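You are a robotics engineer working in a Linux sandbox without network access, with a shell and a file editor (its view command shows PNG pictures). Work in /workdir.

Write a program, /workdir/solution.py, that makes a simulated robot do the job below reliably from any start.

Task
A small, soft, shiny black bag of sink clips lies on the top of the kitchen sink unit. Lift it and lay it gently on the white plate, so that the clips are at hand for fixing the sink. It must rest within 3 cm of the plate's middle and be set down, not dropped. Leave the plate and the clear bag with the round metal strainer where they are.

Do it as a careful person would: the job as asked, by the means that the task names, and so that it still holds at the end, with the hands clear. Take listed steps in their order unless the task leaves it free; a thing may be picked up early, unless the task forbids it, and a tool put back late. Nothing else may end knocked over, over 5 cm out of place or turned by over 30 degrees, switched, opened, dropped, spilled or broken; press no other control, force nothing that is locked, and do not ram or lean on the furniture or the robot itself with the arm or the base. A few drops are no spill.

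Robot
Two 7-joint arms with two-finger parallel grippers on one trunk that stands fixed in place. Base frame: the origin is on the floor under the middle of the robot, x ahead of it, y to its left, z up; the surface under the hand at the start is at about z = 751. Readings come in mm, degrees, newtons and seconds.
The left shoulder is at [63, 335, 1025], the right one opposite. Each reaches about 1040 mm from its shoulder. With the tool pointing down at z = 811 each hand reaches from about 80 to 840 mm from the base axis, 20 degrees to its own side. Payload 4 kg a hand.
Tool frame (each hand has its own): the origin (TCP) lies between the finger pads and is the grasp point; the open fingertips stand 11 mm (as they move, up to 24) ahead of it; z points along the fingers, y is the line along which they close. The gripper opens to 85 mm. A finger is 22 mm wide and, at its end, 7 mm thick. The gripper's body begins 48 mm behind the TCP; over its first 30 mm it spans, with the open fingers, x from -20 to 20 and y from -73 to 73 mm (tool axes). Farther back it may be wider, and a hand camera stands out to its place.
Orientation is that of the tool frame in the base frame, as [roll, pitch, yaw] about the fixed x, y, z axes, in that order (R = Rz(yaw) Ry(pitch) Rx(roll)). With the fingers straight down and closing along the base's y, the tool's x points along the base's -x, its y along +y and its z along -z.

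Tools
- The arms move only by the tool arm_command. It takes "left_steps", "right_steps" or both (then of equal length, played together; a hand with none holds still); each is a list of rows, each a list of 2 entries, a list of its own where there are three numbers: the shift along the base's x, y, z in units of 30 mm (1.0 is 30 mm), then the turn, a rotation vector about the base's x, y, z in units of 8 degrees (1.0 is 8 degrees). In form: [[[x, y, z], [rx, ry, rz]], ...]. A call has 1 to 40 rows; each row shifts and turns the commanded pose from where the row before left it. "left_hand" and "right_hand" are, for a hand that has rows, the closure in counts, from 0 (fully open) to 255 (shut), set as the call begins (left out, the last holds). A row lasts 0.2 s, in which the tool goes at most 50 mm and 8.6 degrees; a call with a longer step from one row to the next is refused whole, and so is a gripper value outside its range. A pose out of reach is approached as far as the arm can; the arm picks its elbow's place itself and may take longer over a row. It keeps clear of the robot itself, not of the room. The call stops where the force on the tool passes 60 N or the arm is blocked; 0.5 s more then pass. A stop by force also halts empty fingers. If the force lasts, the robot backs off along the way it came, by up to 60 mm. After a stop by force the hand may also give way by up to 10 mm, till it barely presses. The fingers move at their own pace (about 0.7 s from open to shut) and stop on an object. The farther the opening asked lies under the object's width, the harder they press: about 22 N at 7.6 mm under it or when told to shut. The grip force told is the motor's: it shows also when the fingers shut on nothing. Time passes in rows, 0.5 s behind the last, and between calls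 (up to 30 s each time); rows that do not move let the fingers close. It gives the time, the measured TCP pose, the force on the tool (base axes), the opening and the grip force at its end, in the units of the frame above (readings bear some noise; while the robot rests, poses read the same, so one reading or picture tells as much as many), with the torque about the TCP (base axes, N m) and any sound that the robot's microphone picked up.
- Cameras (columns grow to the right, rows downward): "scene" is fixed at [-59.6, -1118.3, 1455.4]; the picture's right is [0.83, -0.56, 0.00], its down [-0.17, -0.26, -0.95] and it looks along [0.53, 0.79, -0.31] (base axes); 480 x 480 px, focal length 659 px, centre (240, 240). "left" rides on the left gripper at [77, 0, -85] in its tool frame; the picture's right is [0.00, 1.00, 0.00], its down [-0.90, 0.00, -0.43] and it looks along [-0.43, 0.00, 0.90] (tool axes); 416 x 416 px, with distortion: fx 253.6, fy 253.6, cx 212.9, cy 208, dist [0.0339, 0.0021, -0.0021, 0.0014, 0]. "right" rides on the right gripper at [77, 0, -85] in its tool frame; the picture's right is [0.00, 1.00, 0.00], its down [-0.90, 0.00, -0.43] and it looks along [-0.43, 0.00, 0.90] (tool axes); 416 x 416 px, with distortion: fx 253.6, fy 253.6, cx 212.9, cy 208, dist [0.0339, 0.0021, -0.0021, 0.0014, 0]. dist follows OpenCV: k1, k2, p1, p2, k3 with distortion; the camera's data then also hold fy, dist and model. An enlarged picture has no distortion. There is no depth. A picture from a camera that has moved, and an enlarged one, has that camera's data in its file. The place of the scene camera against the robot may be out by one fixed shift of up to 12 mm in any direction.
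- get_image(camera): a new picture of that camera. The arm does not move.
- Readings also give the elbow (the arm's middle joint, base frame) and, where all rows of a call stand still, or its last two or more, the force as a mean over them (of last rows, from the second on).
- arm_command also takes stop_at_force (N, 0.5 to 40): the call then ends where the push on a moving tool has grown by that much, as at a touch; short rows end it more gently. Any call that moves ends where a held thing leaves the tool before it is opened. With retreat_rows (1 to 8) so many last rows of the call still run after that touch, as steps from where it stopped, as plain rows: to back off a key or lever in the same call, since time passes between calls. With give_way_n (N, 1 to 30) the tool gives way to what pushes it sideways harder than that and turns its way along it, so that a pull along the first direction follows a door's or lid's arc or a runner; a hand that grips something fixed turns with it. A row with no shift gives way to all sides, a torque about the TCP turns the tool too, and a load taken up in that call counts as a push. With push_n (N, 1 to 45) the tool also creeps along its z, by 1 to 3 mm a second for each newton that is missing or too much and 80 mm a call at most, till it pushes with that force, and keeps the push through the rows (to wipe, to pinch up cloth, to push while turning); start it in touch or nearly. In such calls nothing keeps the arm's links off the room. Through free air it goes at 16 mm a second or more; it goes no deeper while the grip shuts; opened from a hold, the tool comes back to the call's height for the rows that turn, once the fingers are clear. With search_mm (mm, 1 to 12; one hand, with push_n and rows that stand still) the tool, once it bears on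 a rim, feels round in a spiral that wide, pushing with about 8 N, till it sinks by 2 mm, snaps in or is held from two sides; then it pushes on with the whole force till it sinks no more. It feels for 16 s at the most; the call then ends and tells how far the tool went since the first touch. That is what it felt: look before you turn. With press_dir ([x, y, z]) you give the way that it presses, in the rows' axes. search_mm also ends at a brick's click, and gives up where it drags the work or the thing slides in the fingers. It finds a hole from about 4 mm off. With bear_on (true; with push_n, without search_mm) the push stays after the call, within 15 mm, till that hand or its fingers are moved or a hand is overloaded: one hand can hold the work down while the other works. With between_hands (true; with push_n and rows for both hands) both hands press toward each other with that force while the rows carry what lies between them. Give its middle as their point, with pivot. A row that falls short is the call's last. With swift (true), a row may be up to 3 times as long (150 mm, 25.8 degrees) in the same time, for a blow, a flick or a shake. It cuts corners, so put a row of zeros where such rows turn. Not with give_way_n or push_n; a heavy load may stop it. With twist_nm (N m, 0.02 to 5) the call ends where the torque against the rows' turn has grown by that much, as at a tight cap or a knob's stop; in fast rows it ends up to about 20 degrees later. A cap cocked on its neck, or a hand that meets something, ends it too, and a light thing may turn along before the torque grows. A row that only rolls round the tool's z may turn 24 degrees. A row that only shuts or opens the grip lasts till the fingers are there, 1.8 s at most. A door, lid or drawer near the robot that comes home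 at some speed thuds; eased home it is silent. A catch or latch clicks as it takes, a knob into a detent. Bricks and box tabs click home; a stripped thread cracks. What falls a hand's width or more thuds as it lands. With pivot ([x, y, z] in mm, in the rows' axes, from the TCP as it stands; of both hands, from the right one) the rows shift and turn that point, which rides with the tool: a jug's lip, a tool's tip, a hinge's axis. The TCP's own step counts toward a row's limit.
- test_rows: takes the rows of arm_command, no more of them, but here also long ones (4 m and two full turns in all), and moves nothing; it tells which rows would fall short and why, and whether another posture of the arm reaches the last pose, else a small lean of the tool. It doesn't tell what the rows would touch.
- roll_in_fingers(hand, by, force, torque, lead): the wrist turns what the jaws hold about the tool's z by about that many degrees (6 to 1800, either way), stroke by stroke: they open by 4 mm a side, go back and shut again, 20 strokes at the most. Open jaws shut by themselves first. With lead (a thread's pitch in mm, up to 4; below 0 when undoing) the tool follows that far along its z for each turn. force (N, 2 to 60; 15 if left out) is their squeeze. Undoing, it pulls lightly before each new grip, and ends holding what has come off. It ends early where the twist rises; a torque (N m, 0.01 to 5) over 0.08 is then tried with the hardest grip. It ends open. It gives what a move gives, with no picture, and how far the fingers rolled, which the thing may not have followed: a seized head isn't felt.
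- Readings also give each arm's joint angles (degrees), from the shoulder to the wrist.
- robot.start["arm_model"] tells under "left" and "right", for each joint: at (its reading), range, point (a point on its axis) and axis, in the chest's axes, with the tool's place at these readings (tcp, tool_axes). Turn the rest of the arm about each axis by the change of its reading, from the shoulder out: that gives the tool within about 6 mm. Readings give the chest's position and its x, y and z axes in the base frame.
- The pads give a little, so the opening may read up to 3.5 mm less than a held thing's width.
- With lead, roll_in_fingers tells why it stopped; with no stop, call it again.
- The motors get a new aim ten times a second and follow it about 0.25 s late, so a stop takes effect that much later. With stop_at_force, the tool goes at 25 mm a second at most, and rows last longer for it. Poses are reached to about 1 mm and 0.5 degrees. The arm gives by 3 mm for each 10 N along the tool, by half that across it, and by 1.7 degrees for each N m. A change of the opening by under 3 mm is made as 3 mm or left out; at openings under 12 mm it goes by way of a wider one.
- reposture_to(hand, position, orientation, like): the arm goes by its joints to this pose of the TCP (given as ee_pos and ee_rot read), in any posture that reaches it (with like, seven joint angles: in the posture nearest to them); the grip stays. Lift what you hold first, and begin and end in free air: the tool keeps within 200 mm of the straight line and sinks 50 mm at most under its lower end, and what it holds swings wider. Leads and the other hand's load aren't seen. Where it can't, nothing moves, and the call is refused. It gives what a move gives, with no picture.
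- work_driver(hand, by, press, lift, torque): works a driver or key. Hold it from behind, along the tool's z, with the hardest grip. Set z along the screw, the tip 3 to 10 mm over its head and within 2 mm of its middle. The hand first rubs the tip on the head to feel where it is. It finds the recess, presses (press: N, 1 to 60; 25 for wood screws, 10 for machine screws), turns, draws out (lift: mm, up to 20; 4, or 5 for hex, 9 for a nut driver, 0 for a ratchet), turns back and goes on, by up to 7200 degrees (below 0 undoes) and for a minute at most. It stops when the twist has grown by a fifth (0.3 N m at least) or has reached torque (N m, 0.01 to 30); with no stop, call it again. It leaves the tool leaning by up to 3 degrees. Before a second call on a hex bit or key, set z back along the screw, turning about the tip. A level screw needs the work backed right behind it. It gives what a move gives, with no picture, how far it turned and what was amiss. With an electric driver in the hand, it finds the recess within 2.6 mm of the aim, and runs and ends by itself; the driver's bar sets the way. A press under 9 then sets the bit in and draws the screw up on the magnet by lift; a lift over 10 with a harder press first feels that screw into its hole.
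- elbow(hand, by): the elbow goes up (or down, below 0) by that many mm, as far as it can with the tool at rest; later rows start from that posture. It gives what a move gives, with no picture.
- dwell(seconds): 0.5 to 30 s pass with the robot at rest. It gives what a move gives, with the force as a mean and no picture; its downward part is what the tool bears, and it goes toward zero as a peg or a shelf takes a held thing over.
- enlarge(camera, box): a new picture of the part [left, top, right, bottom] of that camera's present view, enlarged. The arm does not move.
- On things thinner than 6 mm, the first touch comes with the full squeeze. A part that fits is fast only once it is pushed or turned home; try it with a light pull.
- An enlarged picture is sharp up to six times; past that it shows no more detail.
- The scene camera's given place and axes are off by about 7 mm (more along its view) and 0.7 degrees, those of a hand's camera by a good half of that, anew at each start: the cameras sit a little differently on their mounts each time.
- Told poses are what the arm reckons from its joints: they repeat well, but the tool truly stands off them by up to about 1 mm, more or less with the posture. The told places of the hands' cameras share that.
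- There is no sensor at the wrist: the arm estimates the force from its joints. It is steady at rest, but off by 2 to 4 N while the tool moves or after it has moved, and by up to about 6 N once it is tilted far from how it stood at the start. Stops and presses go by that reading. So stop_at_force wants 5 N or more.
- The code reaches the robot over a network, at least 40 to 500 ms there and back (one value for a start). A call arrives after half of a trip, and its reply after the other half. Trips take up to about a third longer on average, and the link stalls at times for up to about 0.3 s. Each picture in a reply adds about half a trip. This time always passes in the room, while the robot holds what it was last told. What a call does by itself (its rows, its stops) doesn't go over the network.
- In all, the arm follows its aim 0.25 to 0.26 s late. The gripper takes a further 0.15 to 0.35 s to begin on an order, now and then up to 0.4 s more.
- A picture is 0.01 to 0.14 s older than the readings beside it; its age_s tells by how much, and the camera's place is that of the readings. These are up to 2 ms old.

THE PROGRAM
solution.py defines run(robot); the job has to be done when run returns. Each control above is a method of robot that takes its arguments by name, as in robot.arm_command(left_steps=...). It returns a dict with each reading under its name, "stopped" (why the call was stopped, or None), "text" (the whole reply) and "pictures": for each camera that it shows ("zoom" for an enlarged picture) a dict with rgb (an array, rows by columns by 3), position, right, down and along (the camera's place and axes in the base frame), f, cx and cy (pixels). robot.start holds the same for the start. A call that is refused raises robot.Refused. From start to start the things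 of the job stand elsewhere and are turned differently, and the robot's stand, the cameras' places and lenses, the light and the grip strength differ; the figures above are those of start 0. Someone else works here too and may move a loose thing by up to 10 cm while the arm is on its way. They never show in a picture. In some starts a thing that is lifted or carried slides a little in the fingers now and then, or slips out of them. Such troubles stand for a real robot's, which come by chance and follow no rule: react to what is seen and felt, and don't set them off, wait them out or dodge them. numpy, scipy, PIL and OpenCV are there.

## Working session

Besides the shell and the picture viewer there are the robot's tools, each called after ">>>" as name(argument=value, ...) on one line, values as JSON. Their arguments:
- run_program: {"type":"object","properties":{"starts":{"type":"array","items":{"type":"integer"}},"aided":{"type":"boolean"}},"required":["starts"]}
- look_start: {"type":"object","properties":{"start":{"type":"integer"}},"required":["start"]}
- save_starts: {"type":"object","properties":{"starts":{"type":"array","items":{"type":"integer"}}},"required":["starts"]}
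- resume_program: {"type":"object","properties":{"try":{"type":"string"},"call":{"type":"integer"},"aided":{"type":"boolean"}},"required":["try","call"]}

Start 0 reads:
clock: 0.0
left_ee_pos: [352.6, 132.2, 1198.5]
left_ee_rot: [180.0, -0.1, 180.0]
left_force: [0.0, 0.0, 0.0]
left_moment: [0.0, 0.0, 0.0]
left_gripper_width: 85.3
left_grip_force: 0.0
left_joint angles: [30.7, 6.4, -3.7, 71.7, 0.4, 102.0, 145.7]
left_elbow: [102.9, 311.1, 1443.1]
right_ee_pos: [349.5, -138.9, 1183.9]
right_ee_rot: [180.0, 0.0, -180.0]
right_force: [0.0, 0.0, 0.0]
right_moment: [0.0, 0.0, 0.0]
right_gripper_width: 85.3
right_grip_force: 0.0
right_joint angles: [33.4, 4.9, 0.2, 76.0, 0.0, 99.1, 146.8]
right_elbow: [93.0, -315.2, 1444.1]
chest position: [0.1, -0.1, 1024.9]
chest axes: [[1.0, -0.0002, 0.0], [0.0002, 1.0, 0.0], [0.0, 0.0, 1.0]]
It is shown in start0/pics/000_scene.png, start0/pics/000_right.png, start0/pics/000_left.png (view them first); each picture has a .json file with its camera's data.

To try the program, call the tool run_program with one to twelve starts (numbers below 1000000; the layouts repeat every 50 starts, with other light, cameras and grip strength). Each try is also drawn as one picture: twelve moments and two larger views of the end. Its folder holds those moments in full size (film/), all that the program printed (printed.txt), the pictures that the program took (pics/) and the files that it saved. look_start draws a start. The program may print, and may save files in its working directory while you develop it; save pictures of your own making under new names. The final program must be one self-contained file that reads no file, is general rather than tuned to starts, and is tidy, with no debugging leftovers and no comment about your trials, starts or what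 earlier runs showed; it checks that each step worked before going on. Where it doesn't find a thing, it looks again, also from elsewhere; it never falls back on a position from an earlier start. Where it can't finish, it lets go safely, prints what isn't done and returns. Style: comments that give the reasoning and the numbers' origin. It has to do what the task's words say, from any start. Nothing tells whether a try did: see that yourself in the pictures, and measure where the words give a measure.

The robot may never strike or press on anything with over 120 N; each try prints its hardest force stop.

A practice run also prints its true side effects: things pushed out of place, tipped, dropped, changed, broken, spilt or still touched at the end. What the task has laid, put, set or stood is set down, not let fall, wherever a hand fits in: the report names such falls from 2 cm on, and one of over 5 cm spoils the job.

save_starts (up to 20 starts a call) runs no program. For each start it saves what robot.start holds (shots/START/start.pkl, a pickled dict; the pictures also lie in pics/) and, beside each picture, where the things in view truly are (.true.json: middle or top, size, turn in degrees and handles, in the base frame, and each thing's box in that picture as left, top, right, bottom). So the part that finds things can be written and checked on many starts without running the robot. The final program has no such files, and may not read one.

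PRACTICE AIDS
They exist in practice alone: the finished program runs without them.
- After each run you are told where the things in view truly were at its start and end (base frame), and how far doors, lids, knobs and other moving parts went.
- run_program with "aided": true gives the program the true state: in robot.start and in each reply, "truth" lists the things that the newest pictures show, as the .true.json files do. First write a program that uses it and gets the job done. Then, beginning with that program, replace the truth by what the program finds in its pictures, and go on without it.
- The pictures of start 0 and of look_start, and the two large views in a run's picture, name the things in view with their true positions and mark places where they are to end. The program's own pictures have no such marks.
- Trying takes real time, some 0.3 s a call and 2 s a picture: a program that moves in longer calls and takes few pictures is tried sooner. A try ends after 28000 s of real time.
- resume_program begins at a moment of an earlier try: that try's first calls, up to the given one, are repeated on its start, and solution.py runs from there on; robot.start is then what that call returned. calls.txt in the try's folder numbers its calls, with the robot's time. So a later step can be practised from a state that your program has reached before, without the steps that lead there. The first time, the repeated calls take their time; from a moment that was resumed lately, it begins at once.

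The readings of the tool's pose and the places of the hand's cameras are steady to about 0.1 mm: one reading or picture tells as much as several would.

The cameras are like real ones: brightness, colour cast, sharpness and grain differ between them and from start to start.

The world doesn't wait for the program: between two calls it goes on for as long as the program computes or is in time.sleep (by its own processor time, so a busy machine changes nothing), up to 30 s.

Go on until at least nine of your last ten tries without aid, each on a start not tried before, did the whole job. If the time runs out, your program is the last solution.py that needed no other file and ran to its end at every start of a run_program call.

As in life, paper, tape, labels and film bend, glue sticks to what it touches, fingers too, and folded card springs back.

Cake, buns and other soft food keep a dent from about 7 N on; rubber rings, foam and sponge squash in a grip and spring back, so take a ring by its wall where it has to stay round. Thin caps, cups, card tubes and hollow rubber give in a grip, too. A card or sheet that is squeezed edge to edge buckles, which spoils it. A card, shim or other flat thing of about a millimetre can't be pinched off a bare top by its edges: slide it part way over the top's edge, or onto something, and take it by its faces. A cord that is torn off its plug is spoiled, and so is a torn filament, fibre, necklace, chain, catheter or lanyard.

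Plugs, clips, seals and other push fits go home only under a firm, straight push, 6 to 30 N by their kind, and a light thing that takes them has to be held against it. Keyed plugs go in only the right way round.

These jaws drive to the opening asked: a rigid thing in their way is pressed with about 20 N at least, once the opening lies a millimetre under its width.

```bash
cd /workdir; ls -laR . | head -50; cat start0/pics/*.json; python3 -V; nproc; free -g
```

```text
.:
total 16
drwxr-xr-x  4 agent agent 4096 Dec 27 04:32 .
drwxr-xr-x 22 root  root  4096 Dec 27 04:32 ..
drwxr-xr-x  2 agent agent 4096 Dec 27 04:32 pics
drwxr-xr-x  3 agent agent 4096 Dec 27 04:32 start0

./pics:
total 8
drwxr-xr-x 2 agent agent 4096 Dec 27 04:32 .
drwxr-xr-x 4 agent agent 4096 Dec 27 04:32 ..

./start0:
total 12
drwxr-xr-x 3 agent agent 4096 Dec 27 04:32 .
drwxr-xr-x 4 agent agent 4096 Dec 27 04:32 ..
drwxr-xr-x 2 agent agent 4096 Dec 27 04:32 pics

./start0/pics:
total 808
drwxr-xr-x 2 agent agent   4096 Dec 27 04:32 .
drwxr-xr-x 3 agent agent   4096 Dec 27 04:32 ..
-rw-r--r-- 1 agent agent    271 Jan  1  1970 000_left.json
-rw-r--r-- 1 agent agent 239351 Jan  1  1970 000_left.png
-rw-r--r-- 1 agent agent    271 Jan  1  1970 000_right.json
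-rw-r--r-- 1 agent agent 211503 Jan  1  1970 000_right.png
-rw-r--r-- 1 agent agent    196 Jan  1  1970 000_scene.json
-rw-r--r-- 1 agent agent 351957 Jan  1  1970 000_scene.png
{"position": [275.9, 132.4, 1283.1], "right": [0.0006, 1.0, 0.0006], "down": [0.9027, -0.0009, 0.4302], "along": [0.4302, 0.0003, -0.9027], "f": 253.6, "cx": 212.9, "cy": 208.0, "fy": 253.6, "dist": [0.0339, 0.0021, -0.0021, 0.0014, 0], "model": "radial", "age_s": 0.089}{"position": [273.0, -139.3, 1269.1], "right": [0.0007, 1.0, 0.0002], "down": [0.902, -0.0007, 0.4316], "along": [0.4316, -0.0001, -0.902], "f": 253.6, "cx": 212.9, "cy": 208.0, "fy": 253.6, "dist": [0.0339, 0.0021, -0.0021, 0.0014, 0], "model": "radial", "age_s": 0.111}{"position": [-59.6, -1118.3, 1455.4], "right": [0.8306, -0.5569, 0.0], "down": [-0.1719, -0.2563, -0.9512], "along": [0.5297, 0.79, -0.3086], "f": 659.4, "cx": 240.0, "cy": 240.0, "age_s": 0.106}Python 3.13.15
2
               total        used        free      shared  buff/cache   available
Mem:               3           0           3           0           0           3
Swap:              0           0           0
```

View /workdir/start0/pics/000_scene.png

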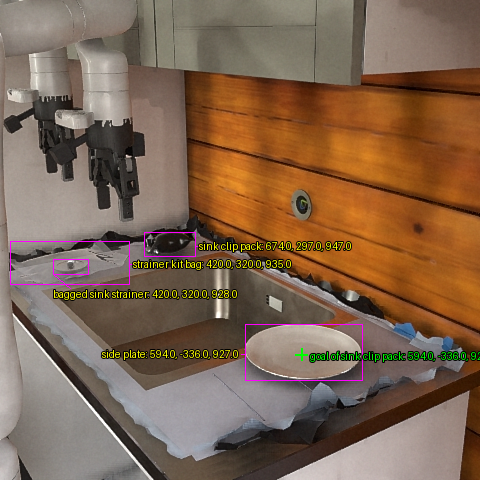

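View /workdir/start0/pics/000_right.png

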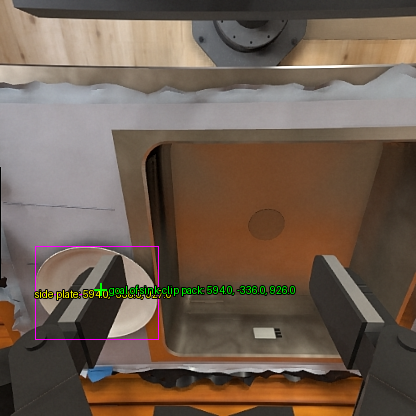

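View /workdir/start0/pics/000_left.png

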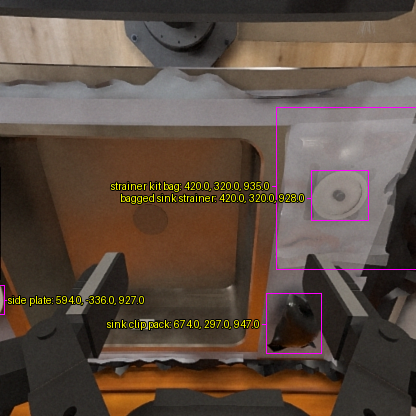

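>>> save_starts(starts=[0,1,2,3,4,5,6,7,8,9,10,11,12,13,14,15,16,17,18,19])

```text
shots/0: start.pkl, pics/000_scene.true.json, pics/000_right.true.json, pics/000_left.true.json
shots/1: start.pkl, pics/000_scene.true.json, pics/000_right.true.json, pics/000_left.true.json
shots/2: start.pkl, pics/000_scene.true.json, pics/000_right.true.json, pics/000_left.true.json
shots/3: start.pkl, pics/000_scene.true.json, pics/000_right.true.json, pics/000_left.true.json
shots/4: start.pkl, pics/000_scene.true.json, pics/000_right.true.json, pics/000_left.true.json
shots/5: start.pkl, pics/000_scene.true.json, pics/000_right.true.json, pics/000_left.true.json
shots/6: start.pkl, pics/000_scene.true.json, pics/000_right.true.json, pics/000_left.true.json
shots/7: start.pkl, pics/000_scene.true.json, pics/000_right.true.json, pics/000_left.true.json
shots/8: start.pkl, pics/000_scene.true.json, pics/000_right.true.json, pics/000_left.true.json
shots/9: start.pkl, pics/000_scene.true.json, pics/000_right.true.json, pics/000_left.true.json
shots/10: start.pkl, pics/000_scene.true.json, pics/000_right.true.json, pics/000_left.true.json
shots/11: start.pkl, pics/000_scene.true.json, pics/000_right.true.json, pics/000_left.true.json
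shots/12: start.pkl, pics/000_scene.true.json, pics/000_right.true.json, pics/000_left.true.json
shots/13: start.pkl, pics/000_scene.true.json, pics/000_right.true.json, pics/000_left.true.json
shots/14: start.pkl, pics/000_scene.true.json, pics/000_right.true.json, pics/000_left.true.json
shots/15: start.pkl, pics/000_scene.true.json, pics/000_right.true.json, pics/000_left.true.json
shots/16: start.pkl, pics/000_scene.true.json, pics/000_right.true.json, pics/000_left.true.json
shots/17: start.pkl, pics/000_scene.true.json, pics/000_right.true.json, pics/000_left.true.json
shots/18: start.pkl, pics/000_scene.true.json, pics/000_right.true.json, pics/000_left.true.json
shots/19: start.pkl, pics/000_scene.true.json, pics/000_right.true.json, pics/000_left.true.json
```

```bash
cd /workdir; ls shots/0 shots/0/pics; cat shots/0/pics/*.true.json; python3 -c "
import pickle
s=pickle.load(open('shots/0/start.pkl','rb'))
for k,v in s.items():
    if k=='pictures':
        for c,p in v.items(): print(c,{a:(b if a!='rgb' else b.shape) for a,b in p.items()})
    else: print(k,repr(v))
"
```

```text
shots/0:
pics
start.pkl

shots/0/pics:
000_left.json
000_left.png
000_left.true.json
000_right.json
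000_right.png
000_right.true.json
000_scene.json
000_scene.png
000_scene.true.json
{"time_s": 0.0, "things": [{"name": "sink clip pack", "centre": [674.0, 297.0, 947.0], "corners": [[739.0, 337.0, 946.0], [630.0, 355.0, 947.0], [609.0, 271.0, 935.0], [715.0, 238.0, 961.0]], "top_z": 978.0, "box": [266, 293, 321, 353]}, {"name": "side plate", "centre": [594.0, -336.0, 927.0], "size": [200.0, 197.0, 20.0], "yaw": -128.0, "tilt": 0, "foot_top_z": [917.0, 937.0], "box": [-1, 285, 4, 314]}, {"name": "strainer kit bag", "centre": [420.0, 320.0, 935.0], "corners": [[537.0, 238.0, 957.0], [534.0, 411.0, 950.0], [299.0, 402.0, 949.0], [304.0, 229.0, 947.0]], "top_z": 957.0, "box": [276, 107, 428, 269]}, {"name": "bagged sink strainer", "centre": [420.0, 320.0, 928.0], "size": [76.0, 72.0, 19.0], "yaw": -90.0, "tilt": 0, "foot_top_z": [918.0, 938.0], "box": [311, 170, 368, 220]}]}{"time_s": 0.0, "things": [{"name": "sink clip pack", "centre": [674.0, 297.0, 947.0], "corners": [[739.0, 337.0, 946.0], [630.0, 355.0, 947.0], [609.0, 271.0, 935.0], [715.0, 238.0, 961.0]], "top_z": 978.0}, {"name": "side plate", "centre": [594.0, -336.0, 927.0], "size": [200.0, 197.0, 20.0], "yaw": -128.0, "tilt": 0, "foot_top_z": [917.0, 937.0], "box": [35, 246, 158, 339]}, {"name": "strainer kit bag", "centre": [420.0, 320.0, 935.0], "corners": [[537.0, 238.0, 957.0], [534.0, 411.0, 950.0], [299.0, 402.0, 949.0], [304.0, 229.0, 947.0]], "top_z": 957.0}, {"name": "bagged sink strainer", "centre": [420.0, 320.0, 928.0], "size": [76.0, 72.0, 19.0], "yaw": -90.0, "tilt": 0, "foot_top_z": [918.0, 938.0]}]}{"time_s": 0.0, "things": [{"name": "sink clip pack", "centre": [674.0, 297.0, 947.0], "corners": [[739.0, 337.0, 946.0], [630.0, 355.0, 947.0], [609.0, 271.0, 935.0], [715.0, 238.0, 961.0]], "top_z": 978.0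, "box": [144, 232, 195, 256]}, {"name": "side plate", "centre": [594.0, -336.0, 927.0], "size": [200.0, 197.0, 20.0], "yaw": -128.0, "tilt": 0, "foot_top_z": [917.0, 937.0], "box": [245, 324, 362, 380]}, {"name": "strainer kit bag", "centre": [420.0, 320.0, 935.0], "corners": [[537.0, 238.0, 957.0], [534.0, 411.0, 950.0], [299.0, 402.0, 949.0], [304.0, 229.0, 947.0]], "top_z": 957.0, "box": [10, 241, 129, 284]}, {"name": "bagged sink strainer", "centre": [420.0, 320.0, 928.0], "size": [76.0, 72.0, 19.0], "yaw": -90.0, "tilt": 0, "foot_top_z": [918.0, 938.0], "box": [53, 259, 88, 274]}]}stopped None
text 'clock: 0.0\nleft_ee_pos: [352.6, 132.2, 1198.5]\nleft_ee_rot: [180.0, -0.1, 180.0]\nleft_force: [0.0, 0.0, 0.0]\nleft_moment: [0.0, 0.0, 0.0]\nleft_gripper_width: 85.3\nleft_grip_force: 0.0\nleft_joint angles: [30.7, 6.4, -3.7, 71.7, 0.4, 102.0, 145.7]\nleft_elbow: [102.9, 311.1, 1443.1]\nright_ee_pos: [349.5, -138.9, 1183.9]\nright_ee_rot: [180.0, 0.0, -180.0]\nright_force: [0.0, 0.0, 0.0]\nright_moment: [0.0, 0.0, 0.0]\nright_gripper_width: 85.3\nright_grip_force: 0.0\nright_joint angles: [33.4, 4.9, 0.2, 76.0, 0.0, 99.1, 146.8]\nright_elbow: [93.0, -315.2, 1444.1]\nchest position: [0.1, -0.1, 1024.9]\nchest axes: [[1.0, -0.0002, 0.0], [0.0002, 1.0, 0.0], [0.0, 0.0, 1.0]]'
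clock 0.0
left_ee_pos [352.6, 132.2, 1198.5]
left_ee_rot [180.0, -0.1, 180.0]
left_force [0.0, 0.0, 0.0]
left_moment [0.0, 0.0, 0.0]
left_gripper_width 85.3
left_grip_force 0.0
left_joint angles [30.7, 6.4, -3.7, 71.7, 0.4, 102.0, 145.7]
left_elbow [102.9, 311.1, 1443.1]
right_ee_pos [349.5, -138.9, 1183.9]
right_ee_rot [180.0, 0.0, -180.0]
right_force [0.0, 0.0, 0.0]
right_moment [0.0, 0.0, 0.0]
right_gripper_width 85.3
right_grip_force 0.0
right_joint angles [33.4, 4.9, 0.2, 76.0, 0.0, 99.1, 146.8]
right_elbow [93.0, -315.2, 1444.1]
chest position [0.1, -0.1, 1024.9]
chest axes [[1.0, -0.0002, 0.0], [0.0002, 1.0, 0.0], [0.0, 0.0, 1.0]]
scene {'position': array([  -59.6, -1118.3,  1455.4]), 'right': array([ 0.8306, -0.5569,  0.    ]), 'down': array([-0.1719, -0.2563, -0.9512]), 'along': array([ 0.5297,  0.79  , -0.3086]), 'f': 659.4, 'cx': 240.0, 'cy': 240.0, 'age_s': 0.106, 'rgb': (480, 480, 3)}
right {'position': array([ 273. , -139.3, 1269.1]), 'right': array([7.e-04, 1.e+00, 2.e-04]), 'down': array([ 9.020e-01, -7.000e-04,  4.316e-01]), 'along': array([ 4.316e-01, -1.000e-04, -9.020e-01]), 'f': 253.6, 'cx': 212.9, 'cy': 208.0, 'fy': 253.6, 'dist': array([ 0.0339,  0.0021, -0.0021,  0.0014,  0.    ]), 'model': 'radial', 'age_s': 0.111, 'rgb': (416, 416, 3)}
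left {'position': array([ 275.9,  132.4, 1283.1]), 'right': array([6.e-04, 1.e+00, 6.e-04]), 'down': array([ 9.027e-01, -9.000e-04,  4.302e-01]), 'along': array([ 4.302e-01,  3.000e-04, -9.027e-01]), 'f': 253.6, 'cx': 212.9, 'cy': 208.0, 'fy': 253.6, 'dist': array([ 0.0339,  0.0021, -0.0021,  0.0014,  0.    ]), 'model': 'radial', 'age_s': 0.089, 'rgb': (416, 416, 3)}
arm_model {'left': {'at': [30.75, 6.4, -3.66, 71.69, 0.4, 102.0, 145.68], 'range': [[-175.0, 175.0], [-126.0, 126.0], [-175.0, 175.0], [2.0, 145.0], [-175.0, 175.0], [-117.0, 117.0], [-175.0, 175.0]], 'point': [[60.0, 330.0, -128.4], [62.7, 334.6, 0.0], [86.2, 328.1, 209.1], [102.7, 310.9, 418.2], [267.6, 190.7, 461.3], [353.1, 132.1, 483.2], [352.8, 132.1, 315.7]], 'axis': [[0.0, 0.0, -1.0], [0.5112, 0.8594, 0.0], [0.0958, -0.057, 0.9938], [0.5647, 0.8253, -0.0071], [0.8083, -0.5513, 0.2066], [0.5635, 0.8261, -0.0003], [-0.0013, 0.0005, -1.0]], 'slides': [False, False, False, False, False, False, False], 'tcp': [352.6, 132.2, 173.7], 'tool_axes': [[-1.0, -0.0004, 0.0013], [-0.0004, 1.0, 0.0005], [-0.0013, 0.0005, -1.0]]}, 'right': {'at': [33.39, 4.95, 0.21, 75.98, -0.02, 99.06, 146.82], 'range': [[-175.0, 175.0], [-126.0, 126.0], [-175.0, 175.0], [2.0, 145.0], [-175.0, 175.0], [-117.0, 117.0], [-175.0, 175.0]], 'point': [[60.0, -330.0, -128.4], [63.0, -334.5, 0.0], [81.6, -329.8, 209.6], [93.3, -314.5, 419.2], [262.0, -196.5, 452.1], [349.5, -139.1, 468.8], [349.4, -138.9, 301.3]], 'axis': [[0.0, 0.0, 1.0], [-0.5504, 0.8349, 0.0], [-0.072, -0.0475, -0.9963], [-0.5473, 0.8369, -0.0003], [-0.8264, -0.5405, -0.1577], [-0.5474, 0.8369, 0.0], [-0.0001, -0.0001, 1.0]], 'slides': [False, False, False, False, False, False, False], 'tcp': [349.4, -138.9, 159.3], 'tool_axes': [[-1.0, -0.0001, -0.0001], [-0.0001, 1.0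, 0.0001], [0.0001, 0.0001, -1.0]]}}
```

```bash
cd /workdir; mkdir -p dev; cat > dev/summ.py <<'E'
import pickle,json,glob,os,numpy as np
for n in sorted(int(os.path.basename(d)) for d in glob.glob('shots/*')):
    s=pickle.load(open(f'shots/{n}/start.pkl','rb'))
    t={}
    for c in ['scene','left','right']:
        for x in json.load(open(f'shots/{n}/pics/000_{c}.true.json'))['things']: t[x['name']]=x
    b=t['sink clip pack'];p=t['side plate'];k=t.get('strainer kit bag')
    c=np.array(b['corners']);e=c[0]-c[1];f=c[1]-c[2]
    print(n,'bag',b['centre'],b['top_z'],'L%.0f W%.0f yaw%.0f'%(np.linalg.norm(e),np.linalg.norm(f),np.degrees(np.arctan2(e[1],e[0]))),'plate',p['centre'],p['size'],p['foot_top_z'],'kit',k and k['centre'],'L',s['left_ee_pos'],'R',s['right_ee_pos'],'ch',s['chest position'][2],'sc',s['pictures']['scene']['position'], [n for n in t if n not in ('sink clip pack','side plate','strainer kit bag','bagged sink strainer')])
E
python3 dev/summ.py
cat > dev/mont.py <<'E'
import sys,cv2,numpy as np
def mont(files,out,cols,size=None):
    ims=[cv2.imread(f) if isinstance(f,str) else f for f in files]
    if size: ims=[cv2.resize(i,(size,size),interpolation=cv2.INTER_AREA if i.shape[0]>size else cv2.INTER_CUBIC) for i in ims]
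    while len(ims)%cols: ims.append(np.zeros_like(ims[0]))
    cv2.imwrite(out,np.vstack([np.hstack(ims[i:i+cols]) for i in range(0,len(ims),cols)]))
if __name__=='__main__':
    mont(sys.argv[4:],sys.argv[1],int(sys.argv[2]),int(sys.argv[3]))
E
python3 dev/mont.py dev/m1.png 4 400 $(for i in $(seq 0 11); do echo shots/$i/pics/000_scene.png; done)
python3 dev/mont.py dev/m2.png 4 400 $(for i in $(seq 0 5); do echo shots/$i/pics/000_right.png shots/$i/pics/000_left.png; done)
```

```text
0 bag [674.0, 297.0, 947.0] 978.0 L110 W87 yaw-9 plate [594.0, -336.0, 927.0] [200.0, 197.0, 20.0] [917.0, 937.0] kit [420.0, 320.0, 935.0] L [352.6, 132.2, 1198.5] R [349.5, -138.9, 1183.9] ch 1024.9 sc [  -59.6 -1118.3  1455.4] []
1 bag [674.0, 347.0, 947.0] 978.0 L110 W87 yaw-9 plate [409.0, -300.0, 927.0] [200.0, 197.0, 20.0] [917.0, 937.0] kit [420.0, 370.0, 935.0] L [351.7, 132.9, 1157.1] R [340.1, -161.0, 1219.1] ch 1024.6 sc [ -14.  -805.2 1340. ] []
2 bag [624.0, 297.0, 947.0] 978.0 L110 W87 yaw-9 plate [464.0, -355.0, 927.0] [200.0, 197.0, 20.0] [917.0, 937.0] kit [370.0, 320.0, 935.0] L [363.4, 97.7, 1161.8] R [335.8, -168.8, 1183.1] ch 1024.8 sc [ 630.5 -916.4 1347.4] []
3 bag [724.0, 347.0, 947.0] 978.0 L110 W87 yaw-9 plate [443.0, -272.0, 927.0] [200.0, 197.0, 20.0] [917.0, 937.0] kit [470.0, 370.0, 935.0] L [324.6, 190.5, 1210.0] R [355.4, -124.2, 1209.1] ch 1024.7 sc [ 643.  -884.5 1301.2] []
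4 bag [674.0, 347.0, 947.0] 978.0 L110 W87 yaw-9 plate [464.0, -300.0, 927.0] [200.0, 197.0, 20.0] [917.0, 937.0] kit [420.0, 370.0, 935.0] L [349.9, 137.8, 1198.5] R [422.2, -182.0, 1133.7] ch 1024.9 sc [-203.9  556.8 1330.3] []
5 bag [674.0, 347.0, 947.0] 978.0 L110 W87 yaw-9 plate [665.0, -315.0, 927.0] [200.0, 197.0, 20.0] [917.0, 937.0] kit [420.0, 370.0, 935.0] L [411.1, 205.3, 1164.8] R [441.8, -128.1, 1133.9] ch 1024.9 sc [  125.7 -1175.4  1363.1] []
6 bag [624.0, 297.0, 947.0] 978.0 L110 W87 yaw-9 plate [542.0, -335.0, 927.0] [200.0, 197.0, 20.0] [917.0, 937.0] kit [370.0, 320.0, 935.0] L [354.4, 126.6, 1241.6] R [347.2, -145.4, 1237.4] ch 1025.0 sc [ 590.8 -960.2 1236.7] []
7 bag [724.0, 347.0, 947.0] 978.0 L110 W87 yaw-9 plate [488.0, -311.0, 927.0] [200.0, 197.0, 20.0] [917.0, 937.0] kit [470.0, 370.0, 935.0] L [349.3, 139.4, 1213.3] R [432.5, -154.3, 1133.2] ch 1024.8 sc [ 756.4 -873.9 1317.5] []
8 bag [624.0, 347.0, 947.0] 978.0 L110 W87 yaw-9 plate [474.0, -317.0, 927.0] [200.0, 197.0, 20.0] [917.0, 937.0] kit [370.0, 370.0, 935.0] L [344.2, 152.9, 1166.4] R [345.3, -149.9, 1173.7] ch 1024.8 sc [ 646.8 -910.4 1295.9] []
9 bag [724.0, 347.0, 947.0] 978.0 L110 W87 yaw-9 plate [493.0, -303.0, 927.0] [200.0, 197.0, 20.0] [917.0, 937.0] kit [470.0, 370.0, 935.0] L [328.6, 183.6, 1185.6] R [339.2, -162.5, 1192.0] ch 1024.7 sc [ 294.4 -909.6 1349.8] []
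10 bag [624.0, 397.0, 947.0] 978.0 L110 W87 yaw-9 plate [354.0, -221.0, 927.0] [200.0, 197.0, 20.0] [917.0, 937.0] kit [370.0, 420.0, 935.0] L [389.2, 244.7, 1133.5] R [360.2, -108.5, 1239.7] ch 1024.9 sc [ 556.7 -839.3 1276.8] []
11 bag [624.0, 347.0, 947.0] 978.0 L110 W87 yaw-9 plate [328.0, -288.0, 927.0] [200.0, 197.0, 20.0] [917.0, 937.0] kit [370.0, 370.0, 935.0] L [345.5, 147.7, 1234.0] R [363.6, -95.0, 1222.4] ch 1024.8 sc [-229.7  597.3 1458.8] []
12 bag [674.0, 347.0, 947.0] 978.0 L110 W87 yaw-9 plate [626.0, -298.0, 927.0] [200.0, 197.0, 20.0] [917.0, 937.0] kit [420.0, 370.0, 935.0] L [352.5, 132.0, 1196.5] R [425.7, -172.9, 1133.4] ch 1024.7 sc [ -15.3 -725.7 1227.4] []
13 bag [624.0, 347.0, 947.0] 978.0 L110 W87 yaw-9 plate [515.0, -303.0, 927.0] [200.0, 197.0, 20.0] [917.0, 937.0] kit [370.0, 370.0, 935.0] L [332.5, 176.8, 1204.1] R [363.4, -99.7, 1229.8] ch 1024.9 sc [ 241.6 -857.3 1419.9] []
14 bag [624.0, 297.0, 947.0] 978.0 L110 W87 yaw-9 plate [579.0, -328.0, 927.0] [200.0, 197.0, 20.0] [917.0, 937.0] kit [370.0, 320.0, 935.0] L [338.9, 163.7, 1206.9] R [354.4, -124.4, 1211.4] ch 1024.8 sc [ 599.7 -924.1 1323.4] []
15 bag [674.0, 347.0, 947.0] 978.0 L110 W87 yaw-9 plate [466.0, -287.0, 927.0] [200.0, 197.0, 20.0] [917.0, 937.0] kit [420.0, 370.0, 935.0] L [341.2, 157.7, 1195.4] R [443.9, -122.3, 1133.4] ch 1025.0 sc [ 320.2 -922.9 1241.9] []
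16 bag [624.0, 397.0, 947.0] 978.0 L110 W87 yaw-9 plate [630.0, -270.0, 927.0] [200.0, 197.0, 20.0] [917.0, 937.0] kit [370.0, 420.0, 935.0] L [321.0, 197.1, 1239.3] R [358.2, -115.0, 1158.2] ch 1024.9 sc [  47.5 -737.  1238.5] []
17 bag [674.0, 297.0, 947.0] 978.0 L110 W87 yaw-9 plate [415.0, -337.0, 927.0] [200.0, 197.0, 20.0] [917.0, 937.0] kit [420.0, 320.0, 935.0] L [349.4, 137.1, 1200.3] R [346.7, -147.9, 1207.4] ch 1024.7 sc [  63.5 -878.4 1396.7] []
18 bag [774.0, 347.0, 947.0] 978.0 L110 W87 yaw-9 plate [561.0, -301.0, 927.0] [200.0, 197.0, 20.0] [917.0, 937.0] kit [520.0, 370.0, 935.0] L [402.0, 223.2, 1133.6] R [344.9, -149.6, 1192.4] ch 1024.8 sc [ 704.3 -926.  1270.4] []
19 bag [724.0, 297.0, 947.0] 978.0 L110 W87 yaw-9 plate [404.0, -341.0, 927.0] [200.0, 197.0, 20.0] [917.0, 937.0] kit [470.0, 320.0, 935.0] L [349.1, 139.9, 1202.7] R [407.0, -214.1, 1134.1] ch 1024.8 sc [  -85.3 -1244.3  1289.8] []
```

View /workdir/dev/m1.png

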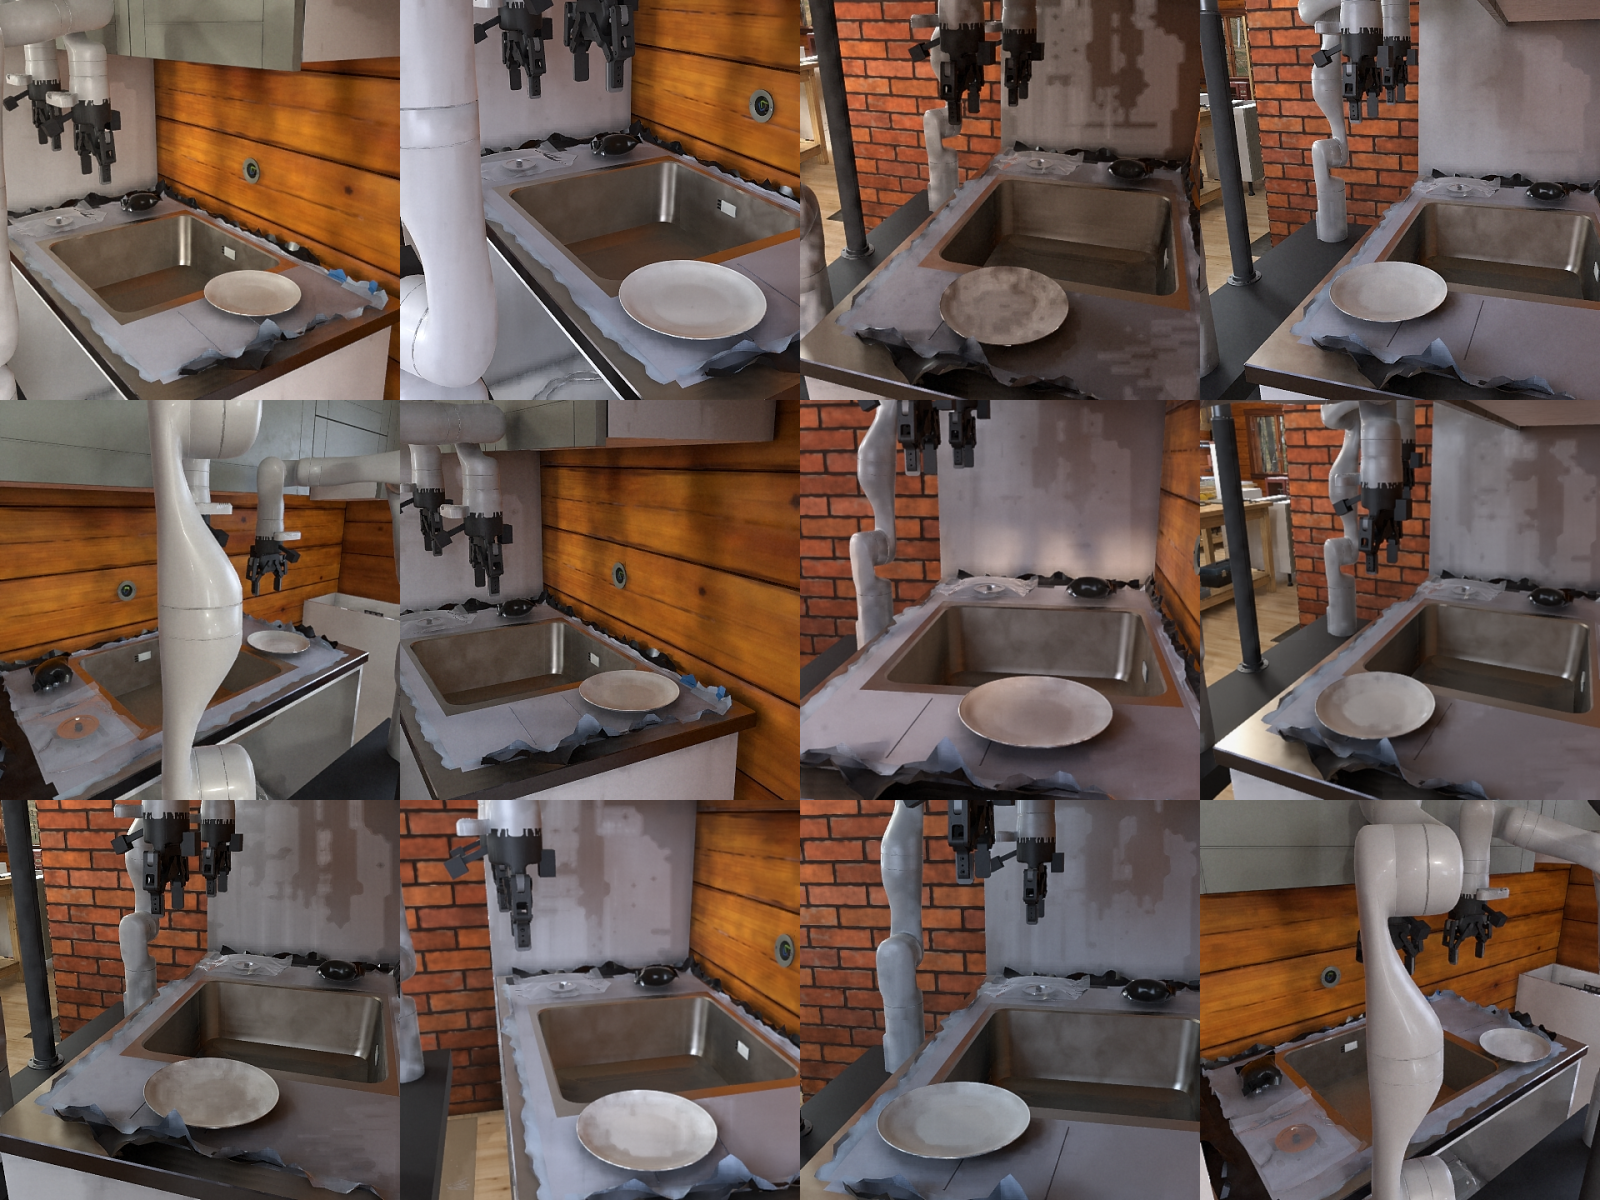

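View /workdir/dev/m2.png

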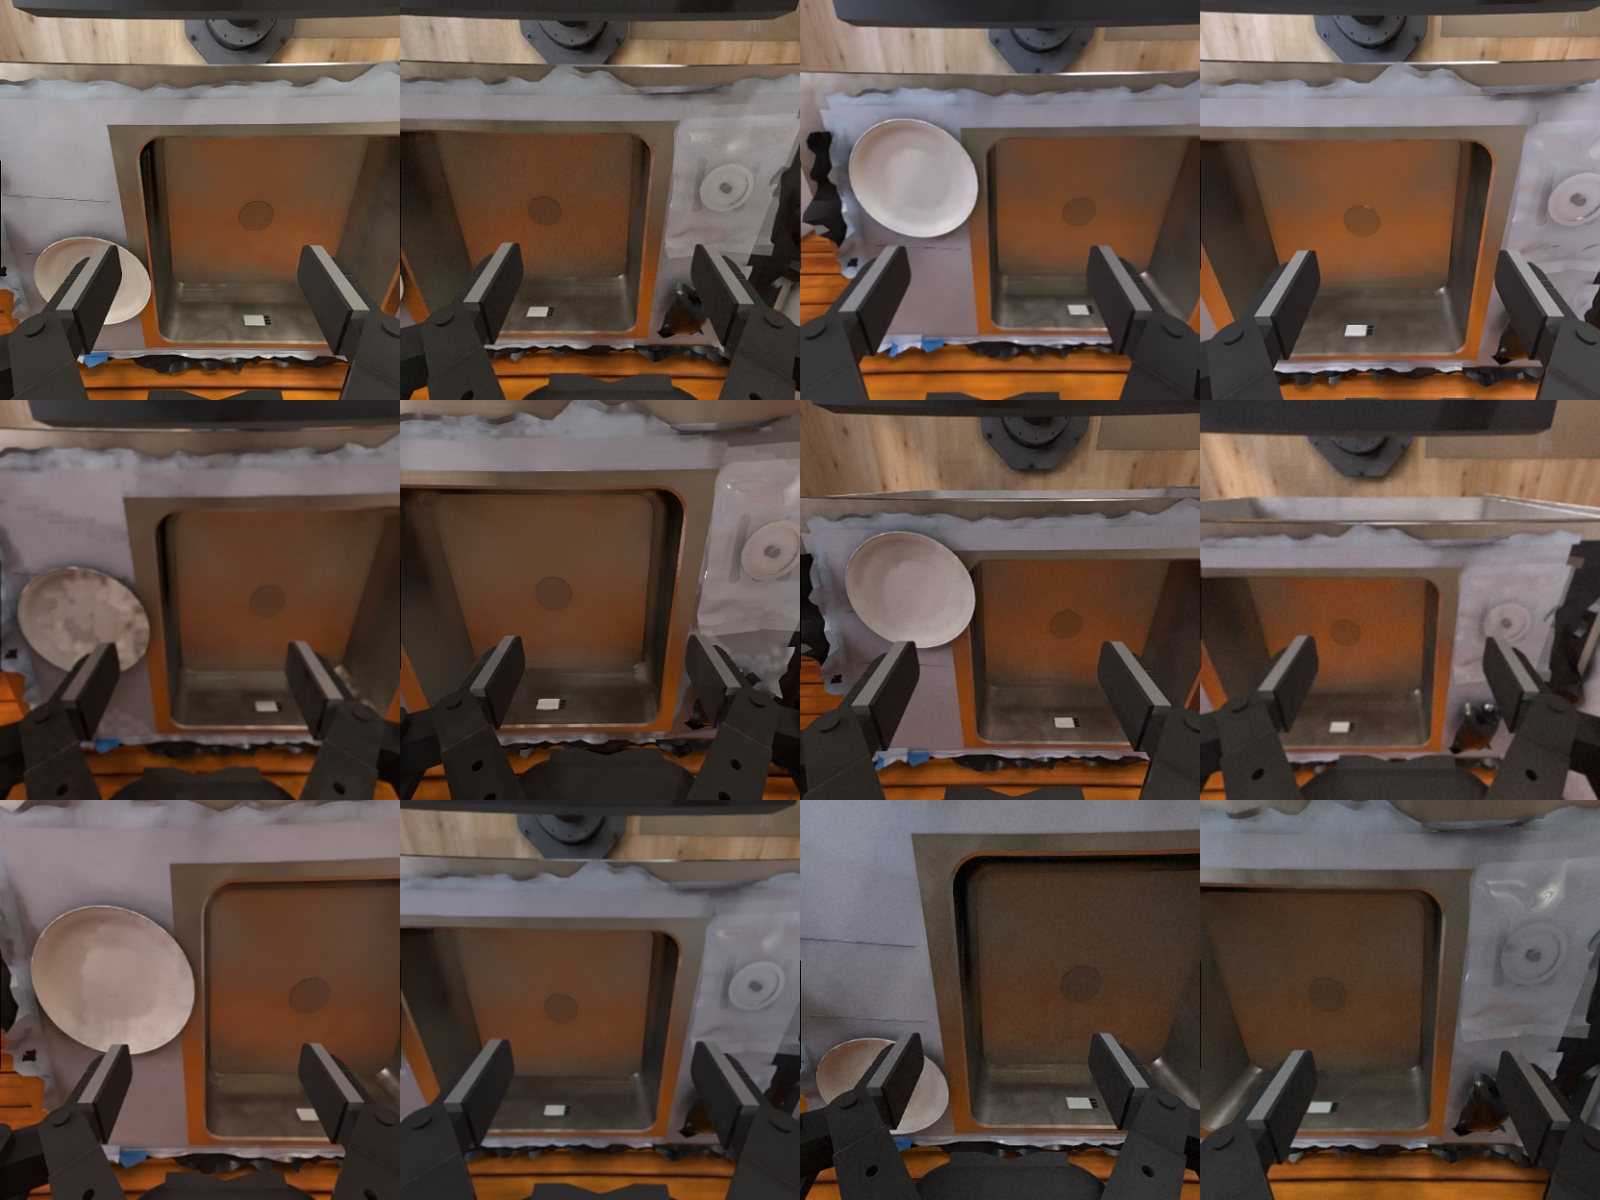

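```bash
cd /workdir; python3 dev/mont.py dev/m1.png 2 960 $(for i in 0 5 3 7; do echo shots/$i/pics/000_scene.png; done); python3 dev/mont.py dev/m2.png 4 480 $(for i in $(seq 12 19); do echo shots/$i/pics/000_scene.png; done)
```

```text
(no output)
```

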